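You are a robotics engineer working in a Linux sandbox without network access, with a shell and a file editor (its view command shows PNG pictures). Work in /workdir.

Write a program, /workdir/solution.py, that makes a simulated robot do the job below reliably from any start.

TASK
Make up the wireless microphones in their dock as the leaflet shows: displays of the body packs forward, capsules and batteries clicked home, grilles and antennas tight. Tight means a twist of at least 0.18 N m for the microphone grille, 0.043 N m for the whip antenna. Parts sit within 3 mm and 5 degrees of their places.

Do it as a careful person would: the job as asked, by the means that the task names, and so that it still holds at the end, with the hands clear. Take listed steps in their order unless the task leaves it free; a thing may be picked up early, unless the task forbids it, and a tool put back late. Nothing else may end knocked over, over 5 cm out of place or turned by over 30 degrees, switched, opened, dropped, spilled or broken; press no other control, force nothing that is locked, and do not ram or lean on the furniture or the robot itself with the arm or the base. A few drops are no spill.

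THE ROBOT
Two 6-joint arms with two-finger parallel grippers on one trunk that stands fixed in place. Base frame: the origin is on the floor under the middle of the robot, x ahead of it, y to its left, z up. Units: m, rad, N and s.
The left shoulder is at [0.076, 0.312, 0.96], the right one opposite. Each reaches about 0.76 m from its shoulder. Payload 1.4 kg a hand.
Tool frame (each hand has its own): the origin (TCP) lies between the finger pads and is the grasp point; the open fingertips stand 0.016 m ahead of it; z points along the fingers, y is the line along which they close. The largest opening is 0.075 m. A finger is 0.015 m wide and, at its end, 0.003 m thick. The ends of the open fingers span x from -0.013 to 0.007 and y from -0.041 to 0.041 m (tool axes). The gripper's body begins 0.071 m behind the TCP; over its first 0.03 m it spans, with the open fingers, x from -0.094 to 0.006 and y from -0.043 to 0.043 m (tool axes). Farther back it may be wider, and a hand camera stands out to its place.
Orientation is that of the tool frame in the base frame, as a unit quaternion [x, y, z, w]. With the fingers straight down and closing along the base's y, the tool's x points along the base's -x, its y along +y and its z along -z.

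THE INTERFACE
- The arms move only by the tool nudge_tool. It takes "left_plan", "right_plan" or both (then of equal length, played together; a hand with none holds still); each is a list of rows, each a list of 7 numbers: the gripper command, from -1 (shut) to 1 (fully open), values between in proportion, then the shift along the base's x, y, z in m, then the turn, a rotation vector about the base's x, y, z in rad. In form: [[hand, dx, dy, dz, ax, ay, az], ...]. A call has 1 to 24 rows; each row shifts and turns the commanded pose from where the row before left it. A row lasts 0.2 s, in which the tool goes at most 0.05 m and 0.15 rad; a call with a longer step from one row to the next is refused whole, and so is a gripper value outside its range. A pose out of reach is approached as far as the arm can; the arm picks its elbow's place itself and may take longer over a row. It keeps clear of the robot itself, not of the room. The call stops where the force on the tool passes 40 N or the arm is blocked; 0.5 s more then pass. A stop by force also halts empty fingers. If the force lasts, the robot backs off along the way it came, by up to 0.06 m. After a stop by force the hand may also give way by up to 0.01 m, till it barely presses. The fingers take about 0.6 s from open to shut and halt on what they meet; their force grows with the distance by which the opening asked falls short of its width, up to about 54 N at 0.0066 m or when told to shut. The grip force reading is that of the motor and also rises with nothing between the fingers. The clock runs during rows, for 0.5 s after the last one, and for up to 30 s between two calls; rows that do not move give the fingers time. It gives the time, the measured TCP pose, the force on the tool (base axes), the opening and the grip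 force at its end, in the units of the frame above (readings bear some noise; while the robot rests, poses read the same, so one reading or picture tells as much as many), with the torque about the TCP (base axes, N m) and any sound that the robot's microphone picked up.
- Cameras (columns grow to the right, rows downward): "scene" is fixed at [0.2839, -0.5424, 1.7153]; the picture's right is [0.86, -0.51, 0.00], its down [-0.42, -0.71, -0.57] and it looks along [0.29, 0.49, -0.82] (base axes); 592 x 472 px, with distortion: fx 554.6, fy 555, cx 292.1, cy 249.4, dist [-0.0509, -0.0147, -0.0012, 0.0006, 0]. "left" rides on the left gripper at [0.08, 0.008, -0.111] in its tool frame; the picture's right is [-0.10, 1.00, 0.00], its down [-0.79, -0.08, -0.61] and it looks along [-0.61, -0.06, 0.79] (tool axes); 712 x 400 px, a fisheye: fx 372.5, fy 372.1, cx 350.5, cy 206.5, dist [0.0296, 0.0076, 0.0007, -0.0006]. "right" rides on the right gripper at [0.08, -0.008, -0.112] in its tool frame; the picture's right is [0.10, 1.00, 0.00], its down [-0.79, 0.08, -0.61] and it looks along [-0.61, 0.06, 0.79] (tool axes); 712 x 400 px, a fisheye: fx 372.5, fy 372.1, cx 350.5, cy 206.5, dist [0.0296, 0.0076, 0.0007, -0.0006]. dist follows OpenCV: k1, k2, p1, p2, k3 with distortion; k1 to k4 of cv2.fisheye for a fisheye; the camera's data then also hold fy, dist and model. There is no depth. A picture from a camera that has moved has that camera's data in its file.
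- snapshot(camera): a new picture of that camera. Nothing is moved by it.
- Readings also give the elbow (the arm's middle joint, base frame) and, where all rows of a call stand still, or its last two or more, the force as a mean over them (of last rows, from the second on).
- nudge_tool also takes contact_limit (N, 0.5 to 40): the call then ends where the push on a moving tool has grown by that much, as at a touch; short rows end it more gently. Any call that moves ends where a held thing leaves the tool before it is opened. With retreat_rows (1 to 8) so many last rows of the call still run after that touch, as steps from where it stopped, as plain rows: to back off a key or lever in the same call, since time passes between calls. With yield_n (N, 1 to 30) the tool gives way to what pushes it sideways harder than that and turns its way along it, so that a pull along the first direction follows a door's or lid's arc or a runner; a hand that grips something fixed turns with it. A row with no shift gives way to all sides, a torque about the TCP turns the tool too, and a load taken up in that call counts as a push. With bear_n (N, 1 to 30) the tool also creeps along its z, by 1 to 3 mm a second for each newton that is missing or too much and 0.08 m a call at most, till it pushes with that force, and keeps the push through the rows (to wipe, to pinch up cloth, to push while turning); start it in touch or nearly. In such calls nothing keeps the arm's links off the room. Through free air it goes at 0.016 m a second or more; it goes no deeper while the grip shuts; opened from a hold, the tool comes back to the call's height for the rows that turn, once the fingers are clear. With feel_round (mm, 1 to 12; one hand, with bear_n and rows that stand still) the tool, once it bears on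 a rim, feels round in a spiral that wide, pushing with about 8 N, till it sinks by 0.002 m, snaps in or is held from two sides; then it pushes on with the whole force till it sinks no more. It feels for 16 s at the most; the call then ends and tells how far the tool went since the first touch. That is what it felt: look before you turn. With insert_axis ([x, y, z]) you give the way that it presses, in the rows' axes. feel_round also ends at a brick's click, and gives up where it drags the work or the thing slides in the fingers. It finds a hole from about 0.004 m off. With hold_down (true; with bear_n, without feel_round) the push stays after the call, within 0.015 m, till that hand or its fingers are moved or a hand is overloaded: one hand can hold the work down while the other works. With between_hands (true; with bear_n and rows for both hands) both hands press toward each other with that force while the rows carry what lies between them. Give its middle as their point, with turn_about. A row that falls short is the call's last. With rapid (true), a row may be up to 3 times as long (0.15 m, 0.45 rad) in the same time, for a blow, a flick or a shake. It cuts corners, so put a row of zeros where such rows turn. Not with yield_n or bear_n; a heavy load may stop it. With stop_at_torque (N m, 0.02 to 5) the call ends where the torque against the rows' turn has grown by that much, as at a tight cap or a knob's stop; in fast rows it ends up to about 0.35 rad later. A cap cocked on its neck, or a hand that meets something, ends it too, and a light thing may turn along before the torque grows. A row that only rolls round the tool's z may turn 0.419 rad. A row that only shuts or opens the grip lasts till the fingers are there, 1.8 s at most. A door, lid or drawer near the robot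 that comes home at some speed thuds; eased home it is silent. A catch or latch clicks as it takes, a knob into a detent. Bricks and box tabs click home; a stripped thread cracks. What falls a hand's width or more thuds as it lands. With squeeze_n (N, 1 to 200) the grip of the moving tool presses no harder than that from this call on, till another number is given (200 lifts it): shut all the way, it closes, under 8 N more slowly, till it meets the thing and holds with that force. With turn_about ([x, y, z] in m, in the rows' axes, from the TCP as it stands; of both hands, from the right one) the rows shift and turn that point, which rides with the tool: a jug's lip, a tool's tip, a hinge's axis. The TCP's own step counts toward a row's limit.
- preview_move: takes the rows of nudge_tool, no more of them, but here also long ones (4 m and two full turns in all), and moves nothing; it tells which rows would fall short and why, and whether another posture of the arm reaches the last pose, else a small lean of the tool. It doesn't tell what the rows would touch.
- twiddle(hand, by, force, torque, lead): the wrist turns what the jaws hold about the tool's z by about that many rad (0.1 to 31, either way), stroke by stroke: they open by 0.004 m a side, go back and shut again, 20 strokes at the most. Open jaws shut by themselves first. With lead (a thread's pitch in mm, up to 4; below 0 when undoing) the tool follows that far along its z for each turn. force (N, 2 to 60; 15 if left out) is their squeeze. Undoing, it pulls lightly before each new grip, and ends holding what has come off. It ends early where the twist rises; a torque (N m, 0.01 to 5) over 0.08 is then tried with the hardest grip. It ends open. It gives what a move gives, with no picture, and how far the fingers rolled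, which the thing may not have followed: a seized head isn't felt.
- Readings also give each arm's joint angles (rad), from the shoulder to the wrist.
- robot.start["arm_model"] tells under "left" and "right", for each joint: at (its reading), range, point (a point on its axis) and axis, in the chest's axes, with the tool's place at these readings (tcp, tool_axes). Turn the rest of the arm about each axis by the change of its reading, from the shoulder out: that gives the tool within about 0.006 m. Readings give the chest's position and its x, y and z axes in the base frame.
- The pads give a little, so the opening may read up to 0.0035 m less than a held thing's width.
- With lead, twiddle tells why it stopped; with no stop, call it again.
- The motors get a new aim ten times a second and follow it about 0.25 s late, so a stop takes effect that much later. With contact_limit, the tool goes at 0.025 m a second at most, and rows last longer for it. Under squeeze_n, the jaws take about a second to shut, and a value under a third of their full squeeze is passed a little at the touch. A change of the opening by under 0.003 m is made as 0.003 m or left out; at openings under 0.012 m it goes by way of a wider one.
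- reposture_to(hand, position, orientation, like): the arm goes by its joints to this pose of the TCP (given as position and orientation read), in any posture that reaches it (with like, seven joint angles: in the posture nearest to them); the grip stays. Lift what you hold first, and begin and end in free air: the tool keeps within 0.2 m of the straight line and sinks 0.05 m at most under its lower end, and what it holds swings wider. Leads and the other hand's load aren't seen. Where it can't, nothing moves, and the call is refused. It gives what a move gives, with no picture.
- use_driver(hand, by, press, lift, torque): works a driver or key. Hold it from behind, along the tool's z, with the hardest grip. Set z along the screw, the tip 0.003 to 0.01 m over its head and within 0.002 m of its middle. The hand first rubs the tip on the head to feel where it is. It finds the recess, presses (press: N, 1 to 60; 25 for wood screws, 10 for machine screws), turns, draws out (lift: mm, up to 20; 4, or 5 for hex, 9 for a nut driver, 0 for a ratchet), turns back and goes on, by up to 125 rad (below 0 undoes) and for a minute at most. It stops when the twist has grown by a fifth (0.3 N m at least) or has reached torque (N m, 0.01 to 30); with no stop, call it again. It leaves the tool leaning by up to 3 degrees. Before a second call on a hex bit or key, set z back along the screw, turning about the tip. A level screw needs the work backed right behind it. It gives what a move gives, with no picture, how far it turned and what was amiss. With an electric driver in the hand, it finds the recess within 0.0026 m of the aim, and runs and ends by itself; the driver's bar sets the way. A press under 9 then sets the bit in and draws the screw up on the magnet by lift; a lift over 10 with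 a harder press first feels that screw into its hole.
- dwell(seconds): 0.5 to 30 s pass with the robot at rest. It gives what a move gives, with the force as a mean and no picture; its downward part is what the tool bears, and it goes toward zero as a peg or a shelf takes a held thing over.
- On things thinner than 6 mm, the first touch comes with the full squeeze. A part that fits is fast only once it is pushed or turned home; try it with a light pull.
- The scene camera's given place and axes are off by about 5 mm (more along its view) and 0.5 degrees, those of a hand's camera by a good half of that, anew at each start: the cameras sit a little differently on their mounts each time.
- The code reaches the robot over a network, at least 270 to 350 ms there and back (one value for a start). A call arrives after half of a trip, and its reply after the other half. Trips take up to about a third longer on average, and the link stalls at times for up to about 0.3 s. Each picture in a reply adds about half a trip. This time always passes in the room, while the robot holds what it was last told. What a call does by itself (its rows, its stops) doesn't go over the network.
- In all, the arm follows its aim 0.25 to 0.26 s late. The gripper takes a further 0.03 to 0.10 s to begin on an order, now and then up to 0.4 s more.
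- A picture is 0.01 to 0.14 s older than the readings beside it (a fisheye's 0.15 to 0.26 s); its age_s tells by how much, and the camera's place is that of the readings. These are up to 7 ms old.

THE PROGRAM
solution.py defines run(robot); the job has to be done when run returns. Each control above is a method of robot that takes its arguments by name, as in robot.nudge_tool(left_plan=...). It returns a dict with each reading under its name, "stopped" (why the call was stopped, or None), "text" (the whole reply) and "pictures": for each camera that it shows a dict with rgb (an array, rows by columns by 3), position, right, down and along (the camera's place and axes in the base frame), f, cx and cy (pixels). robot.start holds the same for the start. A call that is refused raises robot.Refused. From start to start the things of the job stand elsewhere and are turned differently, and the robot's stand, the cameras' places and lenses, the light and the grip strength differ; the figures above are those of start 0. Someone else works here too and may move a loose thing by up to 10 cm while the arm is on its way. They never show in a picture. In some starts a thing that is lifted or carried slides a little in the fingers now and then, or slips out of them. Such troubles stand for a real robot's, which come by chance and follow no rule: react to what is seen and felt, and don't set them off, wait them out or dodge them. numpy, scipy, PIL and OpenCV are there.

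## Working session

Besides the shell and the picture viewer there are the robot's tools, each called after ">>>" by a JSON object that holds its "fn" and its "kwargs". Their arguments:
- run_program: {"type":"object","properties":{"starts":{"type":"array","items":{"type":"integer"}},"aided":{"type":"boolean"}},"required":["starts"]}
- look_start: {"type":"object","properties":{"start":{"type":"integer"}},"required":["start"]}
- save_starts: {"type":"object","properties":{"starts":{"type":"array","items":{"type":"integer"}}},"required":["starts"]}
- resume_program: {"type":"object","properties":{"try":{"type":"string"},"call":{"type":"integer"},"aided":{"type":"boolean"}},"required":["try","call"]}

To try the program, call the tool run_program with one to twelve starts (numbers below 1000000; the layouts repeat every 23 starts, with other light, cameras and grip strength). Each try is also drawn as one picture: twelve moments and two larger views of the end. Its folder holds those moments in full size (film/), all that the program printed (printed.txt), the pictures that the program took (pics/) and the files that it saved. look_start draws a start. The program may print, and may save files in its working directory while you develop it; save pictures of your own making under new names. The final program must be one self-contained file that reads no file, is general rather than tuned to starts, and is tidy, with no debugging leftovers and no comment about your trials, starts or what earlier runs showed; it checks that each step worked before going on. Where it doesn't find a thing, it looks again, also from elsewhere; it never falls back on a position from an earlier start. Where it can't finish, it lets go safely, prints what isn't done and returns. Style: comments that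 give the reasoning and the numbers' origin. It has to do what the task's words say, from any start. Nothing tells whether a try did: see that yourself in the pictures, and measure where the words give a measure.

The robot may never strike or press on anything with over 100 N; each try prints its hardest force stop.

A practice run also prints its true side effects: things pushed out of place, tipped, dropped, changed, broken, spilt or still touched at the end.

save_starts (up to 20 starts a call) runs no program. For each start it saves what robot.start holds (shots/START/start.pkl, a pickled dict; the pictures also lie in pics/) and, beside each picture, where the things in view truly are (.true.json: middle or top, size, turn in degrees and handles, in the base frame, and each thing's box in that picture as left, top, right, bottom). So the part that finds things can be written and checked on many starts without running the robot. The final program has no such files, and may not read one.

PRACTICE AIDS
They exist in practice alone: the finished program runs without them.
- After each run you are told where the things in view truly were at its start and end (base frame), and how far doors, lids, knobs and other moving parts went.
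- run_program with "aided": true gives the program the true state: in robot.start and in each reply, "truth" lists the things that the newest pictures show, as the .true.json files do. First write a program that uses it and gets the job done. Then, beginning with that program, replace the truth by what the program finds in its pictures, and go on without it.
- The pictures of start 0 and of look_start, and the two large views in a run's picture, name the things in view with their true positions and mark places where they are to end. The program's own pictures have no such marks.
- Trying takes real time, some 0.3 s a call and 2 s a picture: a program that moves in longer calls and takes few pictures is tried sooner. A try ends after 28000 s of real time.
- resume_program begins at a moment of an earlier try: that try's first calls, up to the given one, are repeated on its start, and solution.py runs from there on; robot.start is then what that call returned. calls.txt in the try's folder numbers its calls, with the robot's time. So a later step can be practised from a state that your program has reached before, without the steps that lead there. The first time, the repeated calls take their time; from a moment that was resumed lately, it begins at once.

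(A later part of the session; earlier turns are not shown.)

```bash
cd /workdir && cat src/e_world.py src/f_plan.py
```

```text
# ----------------------------------------------------------------------------
# How much room a posture leaves, and ways between postures
# ----------------------------------------------------------------------------
FAR = 0.03  # more room than this is not told apart


def nearest(points, thick, bodies):
    """For each set of a stack of points, with their thicknesses, the least distance to some (shape, pose)."""
    distance = np.full(points.shape[:2], FAR)
    for shape, at in bodies:
        middle, half = place(at, shape.centre), np.abs(at[:3, :3]) @ shape.size / 2
        near = np.abs(points[..., 2] - middle[2]) < half[2] + thick + FAR
        for axis in (0, 1):
            near &= np.abs(points[..., axis] - middle[axis]) < half[axis] + thick + FAR
        if near.any():
            apart = shape.distance(place(inverse(at), points[near])) - thick[np.nonzero(near)[1]]
            distance[near] = np.minimum(distance[near], apart)
    return distance.min(1)


class World(Sight):
    def room(self, arm, q, opening, loaded=False, instead=None, low=False, partner=None):
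        """The least distance between arm and surroundings at each posture of a stack.

        With `loaded`, what the hand holds has to stay clear too; `instead` maps things to the poses that
        they will have by then, or to None; `partner` is the other arm's posture and opening by then.
        With `low`, nearness to the table counts less: fingertips that brush it do no harm.
        """
        instead, partner = instead or {}, partner or (arm.partner.q, arm.partner.width)
        opening = np.broadcast_to(opening, len(q))[:, None, None] / 2 * np.array([0, 1, 0])
        carried = [t for t in self.things if t.rides_on(arm)]
        rigid = np.vstack([PALM_SKIN] + [place(inverse(arm.T) @ t.T, t.shape.skin) for t in carried if loaded])
        hand = np.concatenate([FINGER_SKINS[0] - opening, FINGER_SKINS[1] + opening, rigid + 0 * opening], 1)
        rooms = []
        # The robot keeps clear of itself by its own readings and cuts short a move that doesn't, so
        # that has to be allowed for as well as the true distances.
        for as_read in (False, True):
            centres, radii = arm.balls(q, as_read)
            points = np.concatenate([place(arm.frames(q, as_read)[-1], hand), centres], 1)
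            # Far from the TCP the skin's points lie wider apart and the pose is less sure.
            thick = np.r_[np.clip(0.06 * np.linalg.norm(hand[0], axis=1) - 0.001, 0, 0.005), radii] + 0.004 * as_read
            theirs, their_radii = arm.partner.balls(partner[0], as_read)
            sparse = np.r_[np.arange(0, hand.shape[1], 8), hand.shape[1] + np.arange(len(radii))]
            apart = np.linalg.norm(points[:, sparse, None] - theirs, axis=-1) - their_radii - thick[sparse, None]
            rooms += [apart.min((1, 2)) - 0.005, nearest(points, thick, arm.partner.bodies(*partner, as_read)),
                      nearest(points[:, :-4], thick[:-4], [(TRUNK, np.eye(4))])]  # the upper arm stands on it
            if not as_read:
                poses = [(t.shape, instead.get(t, t.T)) for t in self.things if t not in carried]
                height = (points[..., 2] - TABLE_Z - thick).min(1)
                rooms += [(height - 0.7 * MM) * 3 if low else height,
                          nearest(points, thick, [body for body in poses if body[1] is not None])]
        return np.min(rooms, 0)

    def ways_out(self, arm, q):
        """Straight moves of the tool from a posture that don't take it nearer to anything, the roomiest first."""
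        T, ways = arm.tool(q), []
        here = self.room(arm, q[None], arm.width, loaded=True)[0]
        back, inward = -T[:3, 2], unit((BASE[arm.side] - T[:3, 3]) * [1, 1, 0])
        for direction in (UP, back, inward, back + UP, inward + UP, np.cross(UP, inward), np.cross(inward, UP)):
            for length in (0.05, 0.1):
                path = arm.line(shift(length * unit(direction)) @ T, T)
                if joint_room(path).min() > 0.02:
                    room = self.room(arm, path, arm.width, loaded=True)
                    if room.min() > min(here - 0.002, 0.01):
                        ways.append((room[-1] + room.min() - 0.03 * length, list(path)))
        return [path for _, path in sorted(ways, key=lambda way: -way[0])]

    def link(self, arm, ends, margin, attempts):
        """Waypoints from one posture to another that keep a margin from everything, or None."""
        at_ends = self.room(arm, ends, arm.width, loaded=True)

        def clear(a, b):
            path = a + np.linspace(0, 1, int(np.abs(b - a).max() / 0.025) + 2)[:, None] * (b - a)
            # Near its ends a path can't be asked for more room than they have.
            away = np.abs(path[:, None] - ends).max(2)
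            wanted = np.minimum(margin, (at_ends - 0.002 + 0.08 * away).min(1))
            return all(np.all(self.room(arm, path[k::4], arm.width, loaded=True) >= wanted[k::4])
                       for k in (2, 0, 1, 3) if len(path) > k)

        def raised(q, lift, scatter):
            """Shoulder back and wrist up: the hand rises and comes nearer."""
            q = q + lift * np.array([0, -1.0, 0.35, 0, 0, 0]) + scatter * self.rng.normal(size=6)
            return np.clip(q, JOINT_LOW + 0.15, JOINT_HIGH - 0.15)

        if clear(*ends):
            return [ends[1]]
        for attempt in range(attempts):
            lift, scatter = (0.12 * (attempt + 1), 0) if attempt < 6 else (self.rng.uniform(0.05, 0.9), 0.008 * attempt)
            for vias in ([raised(ends.mean(0), lift, scatter)], [raised(q, lift, scatter) for q in ends]):
                stops = [ends[0], *vias, ends[1]]
                if all(clear(a, b) for a, b in zip(stops, stops[1:])):
                    return stops[1:]
        return None

    def route(self, arm, goal):
        """Waypoints in joint space from where the arm is to a goal, or None. Tight ends are left in a straight line."""
        start = arm.goal
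        direct = self.link(arm, np.array([start, goal]), 0.025, 6)
        if direct:
            return direct
        outs, ins = ([[q] + path for path in self.ways_out(arm, q)[:2] + [[]]] for q in (start, goal))
        for margin, attempts in ((0.025, 6), (0.02, 30), (0.008, 30)):
            for out, back in product(outs, ins):
                middle = self.link(arm, np.array([out[-1], back[-1]]), margin, attempts)
                if middle:
                    return out[1:] + middle + back[-2::-1]
        return None

    def distances(self):
        """How far each cell of the table is from each thing."""
        return {t: t.shape.distance(place(inverse(t.T), CELLS + 0.008 * UP)) for t in self.things}

    def blind_spot(self):
        """The middle of the widest patch of table that the present search has not accounted for, or None."""
        unknown = ~self.searched & (reach_to(CELLS) < 0.75) & inside(CELLS[self.bare][:, :2], CELLS[..., :2], 0.01)
        unknown &= np.min(list(self.distances().values()), 0) > 0.015
        width = cv2.distanceTransform(unknown.astype(np.uint8), cv2.DIST_L2, 5)
        spot = CELLS.reshape(-1, 3)[np.argmax(np.minimum(width, 3) - reach_to(CELLS))]
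        self.searched |= np.linalg.norm(CELLS - spot, axis=-1) < 0.06
        return spot if unknown.any() else None

    def places(self, thing):
        """Poses in which a thing could be put down: the roomiest spot in each tile of the table, turned all ways."""
        shape, apart = thing.shape, self.distances()
        table = (self.bare | (apart.pop(thing) < 0.015)).astype(np.uint8)
        free = np.min([(cv2.distanceTransform(table, cv2.DIST_L2, 5) - 1) * CELL, *apart.values()], 0)
        worth = np.where((reach_to(CELLS) < 0.62) & (CELLS[..., 0] > 0.24) & (np.abs(CELLS[..., 1]) < 0.6), free, 0)
        poses = []
        for _ in range(24):
            spot = CELLS.reshape(-1, 3)[np.argmax(np.minimum(worth, shape.radius + 0.03) - 0.01 * np.abs(CELLS[..., 1]))]
            worth[np.linalg.norm(CELLS - spot, axis=-1) < 0.1] = 0
            for rest in RESTS.get(shape, [UPRIGHT]):
                headings = np.arange(0, 1 if shape in ROUND and rest is UPRIGHT else 360, 20) * DEG
                turned = resting(shape, rest, spot, headings)
                column, row = np.rint((place(turned, shape.skin) - CELLS[0, 0]) / CELL).astype(int).T[:2]
                poses += list(turned[free[row, column].min(0) > 0.012])
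        return poses

    def viewpoints(self, arm, points, cost):
        """Postures from which the arm's camera sees all the points, the cheapest first.

        `cost` rates (azimuth of the camera from the points, its elevation, its distance).
        """
        azimuth, elevation, distance, aside, roll = (a.ravel() for a in np.meshgrid(
            np.arange(0, 360, 15) * DEG, np.array([5, 20, 35, 50, 65, 80]) * DEG, (0.13, 0.16, 0.2, 0.25, 0.31, 0.4),
            np.array([-25, 0, 25]) * DEG, np.array([-80, -40, 0, 40, 80]) * DEG))
        # The fingers fill the picture's lower half, so the points are put 14 degrees above its middle.
        cameras = (shift(np.mean(points, 0)) @ leaning(azimuth + np.pi, np.pi / 2 - elevation) @ shift(0, 0, -distance)
                   @ rot_z(np.pi / 2 + roll) @ rot_y(aside) @ rot_x(-14 * DEG))
        q = arm.joints(cameras @ inverse(arm.camera.local))
        total = cost(azimuth, elevation, distance) + strain(q) + 0.5 * np.abs(aside)
        order = np.argsort(total)[:min(np.isfinite(total).sum(), 600)]
        centres, radii = arm.partner.balls(arm.partner.q)
        others = arm.partner.bodies() + [(t.shape, t.T) for t in self.things]
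        for batch in (order[k:k + 30] for k in range(0, len(order), 30)):
            for k in batch[self.room(arm, q[batch], arm.width) > 0.02]:
                view = View(arm.lens, cameras[k])
                pixels, away = view.project(points), np.linalg.norm(points - view.eye, axis=1)
                depth = render(view.eye, unit(points - view.eye), others + arm.bodies(q[k]))[0]
                sight = view.eye + np.linspace(0, 1, 30)[:, None, None] * (points - view.eye)
                if (view.shows(pixels, 25).all() and (depth > away - 0.035).all()
                        and (np.linalg.norm(sight[:, :, None] - centres, axis=-1) > radii).all()):
                    yield q[k]


# ----------------------------------------------------------------------------
# Choosing grasps. A part goes to its seat in one grasp if some grasp fits both
# where it lies and where it belongs; else it is put down on the way, turned or
# nearer the other arm, and taken anew.
# ----------------------------------------------------------------------------
TILTS = np.r_[-165:0:15, 0:40:10, 40:80:5, 80:130:10, 135:181:15] * DEG
APPROACH_GAP, RELEASE_GAP = 16 * MM, 8 * MM  # opening beyond the part's width
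BACK_OFF = 60 * MM
NO = np.inf


class Grasps:
    """Tool poses in a part's frame, each with the width of the part there and a cost."""

    def __init__(self, rows):
        self.T, self.width, self.cost = (np.array(column) for column in zip(*rows))


def family(azimuths, width, heights, contacts, turn=UPRIGHT):
    """Grasps, in degrees and mm, whose jaws close square to the part's length while the tool tilts from it by any of TILTS.

    A height is (how far up the part, cost); a contact is (x, z, cost), the spot on the pads that takes it.
    A `turn` of the whole family makes the jaws close on the part's ends instead.
    """
    return [(shift(0, 0, height * MM) @ turn @ leaning(azimuth * DEG, tilt) @ shift(-x * MM, 0, -z * MM), width * MM, dear + shallow)
            for azimuth in azimuths for height, dear in heights for x, z, shallow in contacts for tilt in TILTS]


def grasps_of(*families):
    return Grasps([row for arguments in families for row in family(*arguments)])


DEEP, SHALLOW, TIP, VERY_TIP = (0, 2, 0.0), (1.5, 8, 0.3), (2, 11.5, 0.7), (2.5, 13.3, 1.2)
PACK_GRASPS = grasps_of(((90, 270), 64, ((62, 0.3), (72, 0.5)), (DEEP, SHALLOW)),
                        ((0, 180), 32, ((58, 0.0), (70, 0.1)), (DEEP,)))
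RING_GRASPS = grasps_of(((0,), 35, ((6.5, 0), (8, 0.3), (9.5, 0.8)), (TIP,)))
GRASPS = {
    HANDLE: grasps_of(((0,), 33, ((75, 0.1), (95, 0.0), (115, 0.3)), (DEEP, SHALLOW))),
    RED_RING: RING_GRASPS, BLUE_RING: RING_GRASPS,
    CAPSULE: grasps_of(((0,), 20, ((15, 0), (18, 0.3)), (DEEP, SHALLOW, TIP)),
                       ((0, 180), 26, ((13, 0.5),), (TIP,), rot_z(np.pi / 2) @ rot_x(np.pi / 2))),
    GRILLE: grasps_of(((0,), 47, ((31, 0),), (DEEP, SHALLOW))),
    BLACK_PACK: PACK_GRASPS, BEIGE_PACK: PACK_GRASPS,
    ANTENNA: grasps_of(((0,), 12.8, ((22, 0), (28, 0.2)), (DEEP, SHALLOW, TIP, VERY_TIP))),
    BATTERY: grasps_of(((90, 270), 36, ((31, 0), (52, 0)), (SHALLOW, TIP, VERY_TIP)),
                       ((0, 180), 14, ((52, 0),), (SHALLOW,)),
                       ((0, 180), 61.6, ((30.8, 0.5),), (TIP, VERY_TIP), rot_x(np.pi / 2))),
}

# Shut fingers press with the front edge of their tips; these poses hover 4 mm over a part's top.
FINGER_EDGE, PRESS_HOVER = np.array([6.5, 0, 16.5]) * MM, 4 * MM
PRESSES = {shape: grasps_of((azimuths, 0, (((shape.size[2] + PRESS_HOVER) / MM, 0),), ((*FINGER_EDGE[::2] / MM, 0),)))
           for shape, azimuths in ((CAPSULE, (0,)), (BATTERY, range(0, 180, 15)))}


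def alike(shape, T):
    """The poses that can't be told from T, as far as jaws that close level can use them."""
    if shape is BATTERY:
        return T @ rot_z(np.array([0, np.pi]))
    if shape not in ROUND:
        return T[None]
    if abs(T[2, 2]) > 0.9:
        return T @ rot_z(np.arange(0, 360, 10) * DEG)
    return T @ rot_z(np.arctan2(T[2, 1], T[2, 0]) + np.array([0, np.pi]))


def strain(q):
    """The cost of a posture: joints near their ends, an elbow nearly straight, a wrist bent far sideways."""
    room = joint_room(q)
    cost = 2.5 * np.exp(-np.maximum(room, 0) / 0.12) + 0.8 * np.exp(-np.maximum(q[..., 2] - ELBOW_BEND, 0) / 0.3)
    return np.where((room > 0.05) & (q[..., 2] > ELBOW_BEND + 0.12), cost + 0.35 * q[..., 4] ** 2, NO)


def hardest_push(side, q, point):
    """The robot calls its arm blocked when a wrist joint gives way by 0.45 rad, which takes 4.5 N m."""
    return 4.2 / np.maximum(np.abs(levers(side, q, point)[..., 3:]).max(-1), 0.01)


class Station:
    """A pose of a part with the cost of each arm, equivalent pose and grasp there.

    Reach is cheap to reckon and done at once; room is looked at only when a plan wants the station.
    The hand has to be able to back off, to `lift` the part and to open by `gap`; with `swing`, to turn
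    it clockwise by so many steps of 10 degrees; with `pushing`, it should be able to bear down hard.
    """

    def __init__(self, world, thing, T, lift=0.03, gap=APPROACH_GAP, grasps=None, toll=0.0, swing=0, pushing=False):
        self.world, self.thing, self.T, self.lift, self.gap, self.swing = world, thing, T, lift, gap, swing
        self.grasps, self.poses, self.checked = grasps or GRASPS[thing.shape], alike(thing.shape, T), False
        tools = self.poses[:, None] @ self.grasps.T
        stops = np.array([tools, tools @ shift(0, 0, -BACK_OFF), shift(0, 0, lift) @ tools])
        # The jaws have to close level and come from above or from the side.
        usable = (np.abs(tools[..., 2, 1]) < 0.3) & (tools[..., 2, 2] < 0.2)
        self.q = np.zeros((2, 3) + usable.shape + (6,))
        self.cost = np.full((2,) + usable.shape, NO)
        for a, arm in enumerate(world.arms):
            q = arm.joints(stops[:, usable])
            self.q[a][:, usable] = q
            weak = np.maximum(28 - hardest_push(arm.side, q[0], FINGER_EDGE), 0) if pushing else 0
            self.cost[a][usable] = strain(q).max(0) + toll + 0.3 * weak

    def check(self):
        if self.checked:
            return self
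        for a, arm in enumerate(self.world.arms):
            for stop, where in enumerate((self.T, self.T, None)):
                v, g = np.nonzero(np.isfinite(self.cost[a]))
                for part in (slice(k, k + 200) for k in range(0, len(v), 200)):
                    room = self.world.room(arm, self.q[a, stop, v[part], g[part]], self.grasps.width[g[part]] + self.gap,
                                           instead={self.thing: where}, low=True, partner=(arm.partner.home, WIDEST))
                    self.cost[a, v[part], g[part]] += np.where(
                        room > 0.5 * MM, (3, 2, 1)[stop] * np.exp(-np.abs(room) / (3.5 * MM)), NO)
        self.cost = np.max([np.roll(self.cost, steps, 1) for steps in range(self.swing + 1)], 0)
        self.checked = True
        return self

    def best(self):
        return self.cost.min(1)

    def pose_for(self, a, g):
        return self.poses[self.cost[a, :, g].argmin()]


def plan_legs(start, goal, stops):
    """The cheapest chain of (arm index, grasp index, from, to) between two stations, or None."""
    start.check()
    goal.check()
    grasp_cost = start.grasps.cost
    while True:
        via = np.array([stop.best() for stop in stops]).reshape((len(stops),) + start.best().shape)
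        # holding[n][arm, grasp]: the cost of having the part in that grasp after putting it down n times
        holding, came = [start.best() + grasp_cost], []
        for _ in range(3 if stops else 0):
            arriving = (holding[-1] + via).reshape(len(stops), -1)
            leaving = arriving.min(1)[:, None, None] + via + grasp_cost
            came.append((leaving.argmin(0), arriving.argmin(1)))
            holding.append(leaving.min(0))
        totals = np.array(holding) + goal.best()
        if not np.isfinite(totals.min()):
            return None
        n, a, g = np.unravel_index(totals.argmin(), totals.shape)
        legs, to = [], goal
        for stop_for, grasp_for in reversed(came[:n]):
            s = stop_for[a, g]
            legs.insert(0, (a, g, stops[s], to))
            to, (a, g) = stops[s], np.unravel_index(grasp_for[s], via.shape[1:])
        legs.insert(0, (a, g, start, to))
        unchecked = [leg[3] for leg in legs if not leg[3].checked]
        if not unchecked:
            return legs
        for stop in unchecked:
            stop.check()


# Screwing. Straight down, the hands reach hardly any seat, so a hand takes the part from the side and
# swings round it, stroke by stroke.
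SWING_STEP = 5 * DEG
SWING_GAP = 12 * MM
TURNING = {GRILLE: GRASPS[GRILLE], ANTENNA: grasps_of(((0,), 12.8, ((22, 0),), (DEEP, SHALLOW)))}
HOLDING = grasps_of(((0,), 33, ((75, 0), (95, 0), (115, 0)), (DEEP, SHALLOW)))


class Swings:
    """The headings from which an arm can grip an upright part, for each grasp of a set."""

    def __init__(self, world, arm, T, grasps, instead=None):
        self.world, self.arm, self.grasps, self.instead = world, arm, grasps, instead
        tools = T @ rot_z(np.arange(0, 2 * np.pi - 1e-6, SWING_STEP))[:, None] @ grasps.T
        self.q = arm.joints(np.array([tools, tools @ shift(0, 0, -BACK_OFF)]))
        self.cost = np.where((tools[..., 2, 2] < 0.2) & (tools[..., 2, 0] < 0.1), strain(self.q) + grasps.cost, NO)
        self.cost = self.cleared(self.cost, (arm.partner.home, WIDEST))

    def cleared(self, cost, partner):
        cost = cost.copy()
        where = np.nonzero(np.isfinite(cost))
        for part in (tuple(w[k:k + 200] for w in where) for k in range(0, len(where[0]), 200)):
            room = self.world.room(self.arm, self.q[part], self.grasps.width[0] + SWING_GAP,
                                   instead=self.instead, partner=partner)
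            cost[part] += np.where(room > 2.5 * MM, 2 * np.exp(-np.abs(room) / (5 * MM)), NO)
        return cost

    def widest(self, partner=None, toll=30):
        """The best (cost, grasp, lowest heading, highest heading, heading to come and go by).

        Wide swings need few strokes; the `toll` says how much that matters.
        """
        at, away = self.cleared(self.cost, partner) if partner else self.cost
        best, worst, entry = (NO,), at, away
        for steps in range(1, 21):
            worst, entry = np.maximum(worst, np.roll(at, -steps, 0)), np.minimum(entry, np.roll(away, -steps, 0))
            total = worst + 0.3 * entry + toll / steps
            k, g = np.unravel_index(total.argmin(), total.shape)
            if steps >= 3 and total[k, g] < best[0]:
                door = np.roll(away[:, g], -k)[:steps + 1].argmin()
                best = (total[k, g], g, *((k + np.array([0, steps, door])) * SWING_STEP))
        return best


def plan_pair(world, handle, grille, T, holders, holding=HOLDING):
    """How one arm can hold the handle at pose T while the other turns the grille: (cost, arm, grasp, swing)."""
    best = (NO,)
    instead = {handle: T, **{t: T @ t.local for t in world.things if t.parent is handle}}
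    for holder in holders:
        holds = Swings(world, holder, T, holding, instead)
        cost = holds.cost.max(0)
        if not np.isfinite(cost).any():
            continue
        swings = Swings(world, holder.partner, T @ grille.local, TURNING[GRILLE], instead)
        for k in range(0, len(cost), 2):
            # Of the grasps from one heading, a flat and low one leaves most room above it.
            g = (cost[k] + 20 * place(holding.T, (-0.09, 0, -0.07))[:, 0, 2]).argmin()
            if np.isfinite(cost[k, g]):
                swing = swings.widest((holds.q[0, k, g], holding.width[g]), toll=12)
                if swing[0] + cost[k, g] < best[0]:
                    best = (swing[0] + cost[k, g], holder, rot_z(k * SWING_STEP) @ holding.T[g], swing)
    return best
```

```bash
cd /workdir && cat src/g_skills.py
```

```text
# ----------------------------------------------------------------------------
# Seats: where each part belongs, and how it goes in
# ----------------------------------------------------------------------------
class Fit:
    """Heights are in mm above a part's final place: it first meets its seat at `entry`, and goes down to
    `landing` by its own weight or is let go there. `aim` is how exactly it has to be lined up, and `play`
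    how far it can shift (mm) and lean (degrees) once it sits."""

    def __init__(self, entry, landing, squeeze, aim, play, **station):
        self.entry, self.landing, self.squeeze, self.aim = entry * MM, landing * MM, squeeze, aim * MM
        self.play, self.station = spread_of(play[0], play[1]), {'gap': RELEASE_GAP, **station}
        self.slide = spread_of((0, 0, max(landing / 2, 2)), 0)  # let go above its place, a part may sink by itself


RING_FIT, PACK_FIT = Fit(20, 0, 15, 0.5, (0.3, 0.3)), Fit(36, 0, 40, 0.5, (0.6, 0.7))
FITS = {
    HANDLE: Fit(36, 0, 40, 0.8, (0.4, 0.4)), RED_RING: RING_FIT, BLUE_RING: RING_FIT,
    CAPSULE: Fit(8, 1.5, 35, 0.5, (0.3, 0.3), pushing=True),
    GRILLE: Fit(36, 3, 30, 0.5, (0.3, 0.3)),
    BLACK_PACK: PACK_FIT, BEIGE_PACK: PACK_FIT,
    # On its short stud the antenna stands safely only once its thread has caught, so it is turned at once.
    ANTENNA: Fit(6, 1.8, 15, 0.4, (0.15, 0.3), swing=3),
    # The antenna stands 6 mm from the battery's side, so the fingers can only start the battery in its slot.
    BATTERY: Fit(47.5, 35.5, 30, 0.5, (0.3, 0.4), gap=5 * MM),
}


class Seat:
    def __init__(self, world, place_name, shape, below, at=(0, 0, 0)):
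        self.world, self.shape, self.below, self.home = world, shape, below, shift(np.multiply(at, MM))
        self.name, self.fit, self.done = '%s %s' % (place_name, shape.name), FITS.get(shape), False
        self.clicked, self.turned = False, 0.0

    @property
    def part(self):
        return next((thing for thing in self.world.things if thing.seat is self), None)

    def at(self, height):
        """The pose of a part so high above its place."""
        return self.below.part.T @ self.home @ shift(0, 0, height)

    def miss(self, thing):
        """How far a part's foot is off the seat's axis, how high it is above its place, and how much it leans."""
        local = inverse(self.at(0)) @ thing.T
        return np.hypot(*local[:2, 3]), local[2, 3], angle_between(local[:3, 2], UP)

    def station(self, thing, grasps=None):
        fit = self.fit
        return Station(self.world, thing, self.at(fit.landing), fit.entry - fit.landing + 0.02, grasps=grasps, **fit.station)


# ----------------------------------------------------------------------------
# Carrying things
# ----------------------------------------------------------------------------
IN_HAND = spread_of((1.2, 0.4, 1.2), (0.6, 1.5, 0.6))  # the jaws fix y; a part can slide and rock between them
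SLIDE_IN_HAND = spread_of((7, 0, 7), (0, 12, 0))
FULL_SQUEEZE = 200
CLEAR_GRAIN = 1.4 * MM  # with larger pixels, a small part's pose is too unsure to plan on


class Hands:
    def __init__(self, world):
        self.world = world

    def travel(self, arm, q):
        """Go to a posture by a clear way."""
        route = self.world.route(arm, q)
        if route is None:
            raise Trouble('no clear way for the %s arm' % arm.side)
        arm.follow(route)

    def park(self, arm):
        if np.abs(arm.goal - arm.home).max() > 0.1:
            self.travel(arm, arm.home)

    def go_and_view(self, arm, points, cost):
        """Bring an arm's camera to where it sees the points. Gives whether it got there."""
        for q in islice(self.world.viewpoints(arm, np.array(points), cost), 3):
            route = self.world.route(arm, q)
            if route:
                try:
                    arm.follow(route)
                    return True
                except Trouble as trouble:
                    print(trouble)
        return False

    def look_down_at(self, point, turn=0):
        """Bring a free hand's camera over a point, from a side chosen by chance. Gives that arm, or None."""
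        arms = sorted(self.world.arms, key=lambda arm: np.linalg.norm(BASE[arm.side] - point))
        side = self.world.rng.uniform(0, 2 * np.pi)
        for arm in (arm for arm in arms[::(-1) ** turn] if not arm.load):
            self.park(arm.partner)
            if self.go_and_view(arm, [point], lambda azimuth, elevation, distance: (
                    10 * np.abs(distance - 0.22) + 2 * np.abs(elevation - 55 * DEG) - 0.5 * np.cos(azimuth - side))):
                return arm
        return None

    def tour(self, till_found, scatter=0.0):
        """Look over the table from each arm's overviews, or from postures scattered round them."""
        world = self.world
        side = np.mean([thing.middle[1] for thing in world.lost] or [0])
        for arm in world.arms[::1 if side >= 0 else -1]:
            self.park(arm.partner)
            for q in OVERVIEWS * MIRROR[arm.side] + scatter * world.rng.uniform(-1, 1, OVERVIEWS.shape):
                if till_found and not world.lost:
                    return
                clear = joint_room(q) > 0.05 and world.room(arm, q[None], arm.width, loaded=True)[0] > 0.025
                if route := clear and world.route(arm, q):
                    arm.follow(route)
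                    world.look(arm)

    def take_stock(self):
        """Look with the scene camera, then with the hands' from ever other places, till nothing is missing."""
        world, first = self.world, not self.world.things
        if first:
            world.look()  # the leaflet stands higher than the hands do at first
        for arm in world.arms:
            self.park(arm)
        world.look()
        self.tour(till_found=not first)
        for thing in world.lost:
            thing.fell = True
        for _ in range(8):
            spot = world.blind_spot() if world.lost and world.things else None
            if spot is not None and (arm := self.look_down_at(spot + 0.01 * UP)):
                world.look(arm)
        self.tour(till_found=True, scatter=0.3)

    def call_witness(self, arm, points):
        """A camera judges distance poorly, so the free hand's looks on from the side. Gives the arms that look."""
        sight = points[0] - arm.camera.T[:3, 3]
        heading = np.arctan2(sight[1], sight[0])
        came = self.go_and_view(arm.partner, points, lambda azimuth, elevation, distance: (
            10 * distance + 3 * np.cos(azimuth - heading) ** 2 + 2 * np.abs(elevation - 20 * DEG)))
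        return [arm.partner, arm] if came else [arm]

    def sees(self, arm, thing):
        """Whether a new picture shows a thing. One in a hand or a seat is followed if it has slid there."""
        length, share = self.world.look(arm).get(thing, (0, 0))
        if not thing.loose and length > 8 and share < 0.65:
            slide = thing.seat.fit.slide if thing.seat else SLIDE_IN_HAND
            share = max(share, self.world.retrace(arm, thing, slide)[1])
        return length > 8 and share > 0.45

    def inspect(self, thing):
        """Look at a thing from close by, from up to three sides. One that none of them shows counts as lost."""
        for turn in range(3):
            arm = thing in self.world.things and self.look_down_at(thing.middle, turn)
            if arm and self.sees(arm, thing):
                return
        self.lose(thing)
        raise Trouble('the %s is gone from its place' % thing.name)

    def lose(self, thing):
        """A thing has fallen, with all that is on it."""
        for rider in [t for t in self.world.things if t is thing or t.rides_on(thing)]:
            rider.hang_on(None, RESTING)
            rider.seat, rider.fell = None, True
            self.world.forget(rider)

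    def confirm(self, arm, thing):
        if not self.sees(arm, thing):
            self.inspect(thing)

    def check_load(self, arm):
        """Make sure that the thing is still in the hand, and see how it lies there now."""
        thing = arm.load
        if arm.width < arm.load_width - 5 * MM:
            self.unload(arm)
            self.lose(thing)
            raise Trouble('the %s slipped out of the %s hand' % (thing.name, arm.side))
        thing.shake(1.5)
        self.sees(arm, thing)

    def approach(self, arm, thing, grasp, width, gap):
        """Bring the open jaws round a thing, looking again on the way in."""
        world, opening = self.world, min(width + gap, WIDEST)
        if abs(arm.width - opening) > 2 * MM:
            arm.open_to(opening)
        self.travel(arm, arm.joints(thing.T @ grasp @ shift(0, 0, -BACK_OFF)))
        for back, within in ((0.022, 2 * MM), (0, 1 * MM)):
            was = thing.T
            if (not self.sees(arm, thing) and thing.loose) or np.linalg.norm(gap(thing.T, was) / spread_of(25, 25)) > 1:
                thing.grain = np.inf
                raise Trouble('the %s is not where it was thought to be' % thing.name)
            T = thing.T @ grasp @ shift(0, 0, -back)
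            path = arm.line(T)
            if joint_room(path).min() < 0.02 or world.room(arm, path, opening, low=True).min() < -1.5 * MM:
                raise Trouble('the %s lies otherwise than planned for' % thing.name)
            arm.go(T, 0.5, within)
        if np.linalg.norm((arm.T - T)[:3, 3]) > 4 * MM:
            raise Trouble('the fingers did not get round the %s' % thing.name)

    def grip(self, arm, thing, width, squeeze):
        arm.shut(squeeze)
        if not -5 * MM < arm.width - width < 3 * MM:
            arm.open_to(width + RELEASE_GAP)
            raise Trouble('the jaws did not close on the %s' % thing.name)

    def pick(self, arm, thing, start, g):
        """Take a thing from its station in grasp number g, and lift it."""
        grasp, width = start.grasps.T[g], start.grasps.width[g]
        thing.origin = thing.origin @ inverse(thing.T) @ start.pose_for(self.world.arms.index(arm), g)
        self.park(arm.partner)
        self.approach(arm, thing, grasp, width, start.gap)
        self.grip(arm, thing, width, FITS[thing.shape].squeeze)
        # Closing centres the part and turns it square to the pads; the rest stays as it lay.
        miss = gap(inverse(arm.T) @ thing.T @ grasp, np.eye(4)) * [1, 0, 1, 0, 1, 0]
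        thing.rest_on(arm, small_move(miss) @ inverse(grasp), IN_HAND, np.zeros(3))
        thing.seat, arm.load, arm.load_width = None, thing, arm.width
        arm.lag.carry(0.6)
        arm.go(shift(0, 0, start.lift) @ arm.T)
        self.check_load(arm)

    def tool_for(self, arm, T):
        """The tool pose that gives the held thing the pose T."""
        return T @ inverse(arm.load.local)

    def held_grasp(self, arm):
        return Grasps([(inverse(arm.load.local), arm.load_width + MM, 0.0)])

    def carry_to(self, arm, T):
        """Bring the held thing to a pose in the air; if it has slid on the way, allow for that."""
        self.travel(arm, arm.joints(self.tool_for(arm, T)))
        self.check_load(arm)

    def unload(self, arm):
        arm.load = None
        arm.lag.carry(0)

    def back_off(self, arm):
        self.withdraw(arm, arm.T @ shift(0, 0, -BACK_OFF))

    def withdraw(self, arm, T):
        """Go straight toward a pose, as far as the arm reaches."""
        path = arm.line(T, arm.T)
        reachable = np.cumprod(joint_room(path) > 0).sum()
        arm.follow(path[:max(reachable, 1)], speed=0.5)

    def let_go(self, arm, gap):
        self.unload(arm)
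        arm.open_to(arm.width + gap + 1.5 * MM)
        self.back_off(arm)
        arm.allow_for_strain()

    def put_down(self, arm, T, drop):
        """Set the held thing on the table; where the fingers would touch first, let it go `drop` above."""
        thing = arm.load
        self.carry_to(arm, shift(0, 0, 0.03) @ T)
        arm.go(self.tool_for(arm, shift(0, 0, drop + 0.006) @ T), within=2 * MM)
        arm.follow(arm.line(self.tool_for(arm, shift(0, 0, drop - 0.002) @ T)), speed=0.2, free=False)
        thing.rest_on(None, shift(*(thing.T - T)[:2, 3], 0) @ T, RESTING)
        thing.shake(2)
        thing.fell = True
        self.let_go(arm, APPROACH_GAP / 2)
        self.confirm(arm, thing)

    def set_aside(self, arm, wanted=None):
        """Put the held thing down at the wanted pose or, if it lies in the hand unfit for that, wherever it can go."""
        world, thing = self.world, arm.load
        a, grasp = world.arms.index(arm), self.held_grasp(arm)
        tries = [([wanted], drop) for drop in (0, 2, 5) if wanted is not None]
        for poses, drop in tries + [(world.places(thing), drop) for drop in (0, 3, 10, 25)]:
            stops = [Station(world, thing, shift(0, 0, drop * MM) @ T, grasps=grasp) for T in poses]
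            for stop in sorted(stops, key=lambda stop: stop.best()[a, 0]):
                if stop.best()[a, 0] < NO and stop.check().best()[a, 0] < NO:
                    return self.put_down(arm, shift(0, 0, -drop * MM) @ stop.pose_for(a, 0), drop * MM)
        raise Trouble('no place to put the %s down' % thing.name)

    def plan(self, thing, seat):
        """Legs that bring a thing to its seat. Between close neighbours the jaws open less."""
        goal, stops = seat.station(thing), [Station(self.world, thing, T, toll=1.2) for T in self.world.places(thing)]
        lift = FITS[thing.shape].entry + 0.01 if thing.parent and thing.shape is not ANTENNA else 0.03
        for opening in (APPROACH_GAP, RELEASE_GAP):
            legs = plan_legs(Station(self.world, thing, thing.T, lift, opening), goal, stops)
            if legs:
                return legs
        return None

    def fetch(self, things, seat):
        """Get one of the things into a hand that can seat it. Gives that arm and the part's spin on the seat."""
        arms, stop = self.world.arms, None
        for _ in range(12):
            arm = next((arm for arm in arms if arm.load), None)
            if arm:
                if arm.load in things and stop is None:
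                    goal = seat.station(arm.load, self.held_grasp(arm)).check()
                    if goal.best()[arms.index(arm), 0] < NO:
                        return arm, inverse(goal.T) @ goal.pose_for(arms.index(arm), 0)
                self.set_aside(arm, stop)
                continue
            thing, legs = next(((t, legs) for t in things for legs in [self.plan(t, seat)] if legs), (things[0], None))
            if thing.grain > (CLEAR_GRAIN if legs else CLEAR_GRAIN / 2) and thing.loose:
                self.inspect(thing)
                thing.grain = 0
                continue
            if not legs:
                raise Trouble('no grasp brings a %s to its place' % seat.shape.name)
            a, g, start, end = legs[0]
            print('  legs', [(arms[l[0]].side, int(np.rint(TILTS[l[1] % len(TILTS)] / DEG)), int(l[1] // len(TILTS)), round(float(l[2].best()[l[0], l[1]]), 1), round(float(l[3].best()[l[0], l[1]]), 1)) for l in legs])  # DEV
            self.pick(arms[a], thing, start, g)
            things, stop = [thing], end.T if len(legs) > 1 else None
        raise Trouble('the %s took too many grasps' % seat.shape.name)
```

```bash
cd /workdir && cat src/h_fitting.py; cat dev/dbg.py
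```

```text
# ----------------------------------------------------------------------------
# Fitting parts: setting them in, pressing them home, screwing them tight
# ----------------------------------------------------------------------------
HOVER = 6 * MM
# Where to aim, try by try, when a part lands on the rim of its seat: twice at the middle, then round it.
HOPS = [(0, 0)] * 2 + [(radius * MM * np.cos(a), radius * MM * np.sin(a))
                       for radius, first in ((1.1, 0), (2.0, 30)) for a in (first + np.array([0, 120, 240, 60, 180, 300])) * DEG]


class Fitter(Hands):
    def landing(self, arm, mouth):
        """Turns of turntable, shoulder and elbow that bring the held thing's foot to a point, and how far off
        it would land, sideways and outward, if the shoulder turned alone."""
        foot = arm.load.T[:3, 3]
        J = arm.jacobian_at(foot)[:, :3]
        turns = np.linalg.solve(J, mouth - foot)
        across = J - np.outer(J[:, 1], J[2] / J[2, 1])
        return turns, (np.linalg.norm(across, axis=0) * np.abs(turns))[[0, 2]]

    def line_up(self, arm, mouth, within):
        """Trim single joints till the shoulder alone would set the held thing's foot on a point.

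        Each joint that moves adds its own stick and slip, so the last millimetres are left to just one.
        """
        for _ in range(10):
            turns, miss = self.landing(arm, mouth)
            if miss.max() < within:
                return True
            foot = arm.load.T[:3, 3]
            rise, change = arm.jacobian_at(foot)[2], np.zeros(6)
            change[[0, 2]] = turns[[0, 2]] * (miss > within)
            height = foot[2] - mouth[2] + rise @ change
            if not 3 * MM < height < 10 * MM:
                change[1] = (HOVER - height) / rise[1]
            arm.trim(change)
        return False

    def relax(self, arm):
        """Stop pushing, and stay."""
        arm.follow([arm.q], free=False)
        arm.allow_for_strain()

    def insert(self, arm, seat, spin):
        """Set the held thing into its seat and lower it to its landing. Gives the arms that look on."""
        world, thing, fit = self.world, arm.load, seat.fit
        self.carry_to(arm, seat.at(fit.entry + 0.02) @ spin)
        eyes = self.call_witness(arm, place(seat.at(fit.entry), [(0, 0, 0), (0, 0, 0.008)]))
        if len(eyes) > 1:
            world.look(arm.partner)

        def tool(height):
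            return self.tool_for(arm, seat.at(height) @ spin)

        for hop in HOPS:
            arm.go(tool(fit.entry + HOVER), 0.3, 2 * MM, thing.local[:3, 3])
            for _ in range(3):
                for eye in eyes:
                    world.look(eye)
                mouth = place(seat.at(fit.entry - MM), (*hop, 0))
                was = self.landing(arm, mouth)[1].max()
                if self.line_up(arm, mouth, fit.aim) and was < 4 * fit.aim:
                    break
            print('   hop', np.array(hop) * 1e3, 'lined up', gap(thing.T, seat.at(fit.entry) @ spin) * 1e3, tr(world, thing))  # DEV
            for _ in range(3):
                turns = self.landing(arm, seat.at(fit.entry - 0.005)[:3, 3])[0]
                arm.trim(np.eye(6)[1] * turns[1])
                if seat.miss(thing)[1] < fit.entry - 0.003:
                    break
            print('   set in', gap(thing.T, seat.at(fit.entry) @ spin) * 1e3, tr(world, thing))  # DEV
            # A part that slips off under a push sends the hand diving, so only one that is well in gets pushed.
            for force, depth in ((0, 0.0025), (2, 0.008), (5, 0.008)):
                height = seat.miss(thing)[1]
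                if fit.landing + 1.5 * MM < height < fit.entry - depth:
                    arm.follow(arm.line(tool(fit.landing - 1.5 * MM), arm.T), speed=0.25, free=False,
                               push=(-force * UP, seat.at(height)[:3, 3]))
                    print('   lowered', force, gap(thing.T, seat.at(fit.landing) @ spin) * 1e3, tr(world, thing))  # DEV
            if seat.miss(thing)[1] < fit.landing + 3 * MM:
                self.relax(arm)
                thing.shake(1)
                seat.below.part.shake(1)
                for eye in eyes:
                    world.look(eye)
                aside, height, _ = seat.miss(thing)
                print('   seen', gap(thing.T, seat.at(fit.landing) @ spin) * 1e3, tr(world, thing, seat.below.part))  # DEV
                if aside < 2.5 * MM and abs(height - fit.landing) < min(3 * MM, 0.5 * (fit.entry - fit.landing)):
                    return eyes
            arm.follow(arm.line(shift(0, 0, fit.entry + HOVER - seat.miss(thing)[1]) @ arm.T, arm.T), speed=0.3)
            arm.allow_for_strain()
            self.check_load(arm)
        raise Trouble('the %s did not go in' % seat.name)

    def leave_in(self, arm, seat, spin, height):
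        """Let go of a part that stands in its seat at about that height."""
        thing = arm.load
        thing.seat = seat
        thing.rest_on(seat.below.part, seat.home @ shift(0, 0, height) @ spin, seat.fit.play, seat.home[:3, 3])
        thing.loosen(0.3 * seat.fit.slide)
        self.let_go(arm, seat.fit.station['gap'])
        self.confirm(arm, thing)

    def press(self, arm, tool, point):
        """Bear straight down with a point of the tool from the pose `tool`, ever harder, till a click is heard."""
        top = place(tool, point)

        def height():
            return place(arm.T, point)[2]

        def bear(forces, z):
            T = shift(0, 0, z - top[2]) @ tool
            arm.follow([arm.joints(T)] * len(forces), speed=0.25, free=False, rest=2,
                       push=[(-force * UP, place(T, point)) for force in forces])

        force, most = 0.0, min(28, hardest_push(arm.side, arm.q, point))
        for _ in range(30):
            was = height()
            bear([force], was - 4 * MM)
            print('   press %.1f' % force, (place(arm.T, point) - top) * 1e3, arm.force, arm.heard)  # DEV
            slid = np.linalg.norm((place(arm.T, point) - top)[:2]) > 9 * MM
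            stalled = was - height() < 1.5 * MM
            if self.clicked(arm) or slid or (stalled and force == most):
                break
            force = min(force + 2 * stalled, most)
        bear(np.linspace(force, 0, 4)[1:], height() + 0.3 * MM * force)
        arm.allow_for_strain()
        return self.clicked(arm)

    def clicked(self, arm):
        return 'snap' in arm.heard or 'click' in arm.heard

    def press_with_fingertips(self, seat):
        world, thing = self.world, seat.part
        station = Station(world, thing, seat.at(0), seat.miss(thing)[1] + 0.02, 0, PRESSES[thing.shape], pushing=True).check()
        if station.cost.min() == NO:
            raise Trouble('no hand can press the %s' % seat.name)
        a, v, g = np.unravel_index(station.cost.argmin(), station.cost.shape)
        arm, above = world.arms[a], inverse(station.T) @ station.poses[v] @ station.grasps.T[g]
        print('   press with', arm.side, 'tilt %.0f' % (TILTS[g % len(TILTS)] / DEG), 'cost %.1f' % station.cost.min())  # DEV
        self.park(arm.partner)
        arm.shut(10)

        def tool(lift):
            # When the catch gives, the tips slip back toward the arm, so they start beyond the middle.
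            T = seat.at(seat.miss(thing)[1] + lift) @ above
            return shift(2.5 * MM * unit(T[:3, 2] * [1, 1, 0])) @ T

        self.travel(arm, arm.joints(tool(0.015) @ shift(0, 0, -0.03)))
        self.sees(arm, thing)
        for eye in self.call_witness(arm, place(thing.T, [(0, 0, thing.shape.size[2])]))[:-1]:
            world.look(eye)
        arm.go(tool(0.003), within=1.5 * MM, point=FINGER_EDGE)
        for eye in world.arms:
            world.look(eye)
        arm.go(tool(0.002), within=1 * MM, point=FINGER_EDGE)
        arm.heard = ''
        clicked = self.press(arm, tool(-PRESS_HOVER), FINGER_EDGE)
        sunk = place(inverse(seat.at(thing.shape.size[2])) @ arm.T, FINGER_EDGE)[2]
        thing.origin = shift(0, 0, (0 if clicked else max(sunk, 0)) - seat.miss(thing)[1]) @ thing.origin
        thing.loosen(spread_of((0, 0, 2), 0))
        arm.go(shift(0, 0, 0.012) @ arm.T)
        self.back_off(arm)
        arm.allow_for_strain()
        arm.open_to(0.05)
        self.confirm(arm, thing)
        return clicked


class Strokes:
    """A hand that stands round an upright part and turns it clockwise, a swing at a time."""

    def __init__(self, hands, arm, thing, swing):
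        self.hands, self.arm, self.thing = hands, arm, thing
        _, g, self.low, self.high, self.door = swing
        self.grasp, self.width = TURNING[thing.shape].T[g], TURNING[thing.shape].width[g]
        self.heading, self.turned = self.door, 0.0
        print('   strokes', arm.side, 'tilt %.0f' % (TILTS[g % len(TILTS)] / DEG), 'cost %.1f' % swing[0], np.array(swing[2:]) / DEG)  # DEV
        hands.approach(arm, thing, rot_z(self.door) @ self.grasp, self.width, SWING_GAP)
        # A look from each end of the swing teaches the estimate this arm's errors there.
        for end in (self.low, self.high):
            self.axis = thing.T
            self.swing_to(end)
            hands.sees(arm, thing)
        self.axis = thing.T

    def swing_to(self, heading, **options):
        headings = np.linspace(self.heading, heading, int(abs(heading - self.heading) / (6 * DEG)) + 2)[1:]
        self.heading = heading
        self.arm.follow(self.arm.joints(self.axis @ rot_z(headings) @ self.grasp), **options)

    def stroke(self, squeeze):
        """Gives the twist that each arm reads at the stroke's end. The squeeze limits it: the pads slip first."""
        arm = self.arm
        self.swing_to(self.high)
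        self.hands.grip(arm, self.thing, self.width, squeeze)
        self.swing_to(self.low, speed=0.8, free=False, rest=2)
        twists = arm.torque[2], -arm.partner.torque[2]
        print('   stroke sq %.0f' % squeeze, 'twist %.2f %.2f' % twists, 'miss', gap(arm.T, arm.tool(arm.goal))[:3] * 1e3, tr(self.hands.world, self.thing, self.thing.parent))  # DEV
        self.turned += self.high - self.low
        arm.open_to(self.width + SWING_GAP)
        return twists

    def leave(self):
        self.swing_to(self.door)
        self.hands.back_off(self.arm)


# ---------------- development helpers (not in the final program) ----------------
import pickle, time, os
np.set_printoptions(precision=1, suppress=True, linewidth=200)
TRUE_SHAPES = {'charging dock': DOCK, 'parts holder': HOLDER, 'microphone handle': HANDLE, 'red channel ring': RED_RING,
               'blue channel ring': BLUE_RING, 'microphone capsule': CAPSULE, 'microphone grille': GRILLE, 'whip antenna': ANTENNA,
               'slim battery': BATTERY, 'black body pack': BLACK_PACK, 'beige body pack': BEIGE_PACK, 'leaflet': LEAFLET}
def true_pose(t):
    shape = TRUE_SHAPES[t['name']]; yaw = t['yaw'] * DEG
    if shape is LEAFLET: return shift(*t['centre'][:2], TABLE_Z) @ rot_z(yaw) @ shift(0, -0.0965, 0)
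    if t['tilt'] < 20:
        return shift(*t['centre'][:2], t['foot_top_z'][0]) @ rot_z(yaw) @ shift(-shape.centre[0], -shape.centre[1], 0)
    return resting(shape, RESTS[shape][0], t['centre'], yaw + {HANDLE: 90, CAPSULE: 0, BATTERY: -90, ANTENNA: 0}[shape] * DEG)
def things_from_truth(world, truth):
    for t in truth:
        shape = TRUE_SHAPES.get(t['name'])
        if shape and not any(x.shape is shape and np.linalg.norm(x.middle[:2] - t['centre'][:2]) < .02 + .1*(x.shape is LEAFLET) for x in world.things):
            x = next(x for x in world.lost if x.shape is shape); world.lost.remove(x); world.things.append(x); x.rest_on(None, true_pose(t), RESTING)
def overlay(view, bodies, count, scale=2):
    im = cv2.resize(view.rgb, None, fx=scale, fy=scale, interpolation=cv2.INTER_CUBIC)
    e = Edges(view, bodies, range(count), 2.5)
    if len(e.owner):
        for u in (view.project(e.points(bodies)) + 0.5) * scale - 0.5:
            cv2.circle(im, (int(round(u[0] * 8)), int(round(u[1] * 8))), 5, (255, 255, 0), -1, cv2.LINE_8, 3)
    return im[::-1, ::-1] if view.fisheye else im
LIVE = not os.path.exists('NOTES.md')
class Spy:
    """Wraps the robot: logs calls."""
    def __init__(s, robot):
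        s.r = robot; s.start = robot.start; s.Refused = robot.Refused; s.n = 0; s.truth = robot.start.get('truth'); s.t = 0
        if LIVE: s.f = open('log.pkl', 'wb'); pickle.dump(s.start, s.f)
    def __getattr__(s, name):
        def call(**kw):
            r = getattr(s.r, name)(**kw); s.n += 1
            s.truth = r.get('truth'); s.last = r
            if name == 'snapshot': s.picture = r['pictures'][kw['camera']]
            if LIVE: pickle.dump((s.n, name, kw, {k: v for k, v in r.items() if k != 'pictures'}, LOOKS[0] + 1), s.f); s.f.flush()
            s.t = r.get('time', s.t)
            extra = [l for l in r['text'].split('\n') if 'short' in l or not l.startswith(('time', 'left', 'right', 'chest', 'taken'))]
            if name == 'nudge_tool' and (r['stopped'] or any(w in r['text'] for w in ('sound', 'short', 'heard', 'click'))): print('   [%d] %s' % (s.n, ' | '.join(extra)[:400]))
            return r
        return call
LOOKS = [0]
_look = World.look
def look_logged(self, arm=None):
    t0 = time.process_time(); before = {t: t.T for t in self.things}
    seen = _look(self, arm); LOOKS[0] += 1; k = LOOKS[0]; view = self.view; side = arm.side if arm else 'scene'
    a = arm or self.arms[0]
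    bodies = [(t.shape, t.T) for t in self.things] + a.bodies()[::-1] + a.partner.bodies()
    os.makedirs('ov' if LIVE else '/tmp/ov', exist_ok=True)
    cv2.imwrite(('ov/%03d.jpg' if LIVE else '/tmp/ov/%03d.jpg') % k, overlay(view, bodies, len(self.things) + 2)[..., ::-1])
    if LIVE: pickle.dump(dict(picture=self.robot.picture, T=view.T, bodies=[(s.name, T) for s, T in bodies], truth=self.robot.truth, width=a.width, side=side), open('ov/%03d.pkl' % k, 'wb'))
    bad = ['%s %.0f/%.2f' % (f.shape.name, n, a) for f, (n, a) in seen.items() if n > 8 and a < 0.6]
    news = ['-' + t.name for t in before if t not in self.things] + ['+' + t.name for t in self.things if t not in before] + ['~' + t.name for t in self.things if t in before and t.loose and not same_pose(t.shape, before[t], t.T, .008)]
    print('   look %d [%d] %s %.1fs' % (k, self.robot.n, side, time.process_time() - t0), 'poor:' + ', '.join(bad) if bad else '', ' '.join(news) if k > 2 else '')
    return seen
World.look = look_logged
def vs_truth(world, thing):
    c = [t for t in world.robot.truth or [] if TRUE_SHAPES.get(t['name']) is thing.shape]
    if not c: return 'no truth'
    t = min(c, key=lambda t: np.linalg.norm(t['centre'] - thing.middle))
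    return 'true %s c=%s z=%s yaw %s tilt %s; est-true %s' % (thing.name, t['centre'], t['foot_top_z'], t['yaw'], t['tilt'], (thing.middle - t['centre']) * 1e3)
def _ids(robot):
    ids = {k: v for k, v in globals().items() if isinstance(v, (Shape, Grasps, Fit)) or (isinstance(v, type) and v.__module__ == Shape.__module__)}
    ids.update({'f0': FINGERS[0], 'f1': FINGERS[1], 'robot': robot}); ids.update({'fit%d' % i: f for i, f in enumerate(FITS.values())}); return ids
def checkpoint(robot, obj):
    back = {id(v): k for k, v in _ids(robot).items()}
    class P(pickle.Pickler):
        def persistent_id(s, o): return back.get(id(o))
    obj.world.view = None; obj.looks = LOOKS[0]
    if LIVE:
        with open('ck%d.pkl' % robot.n, 'wb') as f: P(f).dump(obj)
    print('CHECKPOINT', robot.n)
def restore(robot, run, n):
    import glob; ids = _ids(robot)
    class U(pickle.Unpickler):
        def persistent_load(s, k): return ids[k]
    robot.n = n
    job = U(open(glob.glob('/workdir/runs/%s*/ck%d.pkl' % (run, n))[0], 'rb')).load(); LOOKS[0] = getattr(job, 'looks', 0)
    return job
def tr(world, *things):
    out = []
    for thing in things:
        c = [t for t in world.robot.truth or [] if TRUE_SHAPES.get(t['name']) is thing.shape]
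        t = min(c, key=lambda t: np.linalg.norm(t['centre'] - thing.middle)) if c else None
        out.append('%s(%.0f %.0f %.0f y%.0f t%.0f)' % (thing.name[:6], *np.array(t['centre']) * 1e3, t['yaw'], t['tilt']) if t else '-')
    return ' '.join(out)
import builtins
_OUT = []
def print(*a, **k):
    if not _OUT: _OUT.append(open('dbg.txt', 'w', buffering=1) if LIVE else None)
    builtins.print(*a, file=_OUT[0])
MISS = []
_learn = Lag.learn
def learn_logged(self, q, lean, lag, travelled):
    MISS.append(np.r_[travelled, jacobian(self.side, q)[:3] @ (self.at(q, lean) - lag) * 1e3]); _learn(self, q, lean, lag, travelled)
Lag.learn = learn_logged
def lag_report(w):
    M = np.array(MISS)
    for lo, hi in ((0, .03), (.03, .3), (.3, 9)):
        m = M[(M[:, 0] >= lo) & (M[:, 0] < hi)]
        if len(m): print('moves %.2f-%.2f: n=%d rms' % (lo, hi, len(m)), np.sqrt((m[:, 1:] ** 2).mean(0)), 'max', np.abs(m[:, 1:]).max(0))
    for a in w.arms: print(a.side, a.lag.estimate.x[:24].reshape(4, 6) * 1e3)
```

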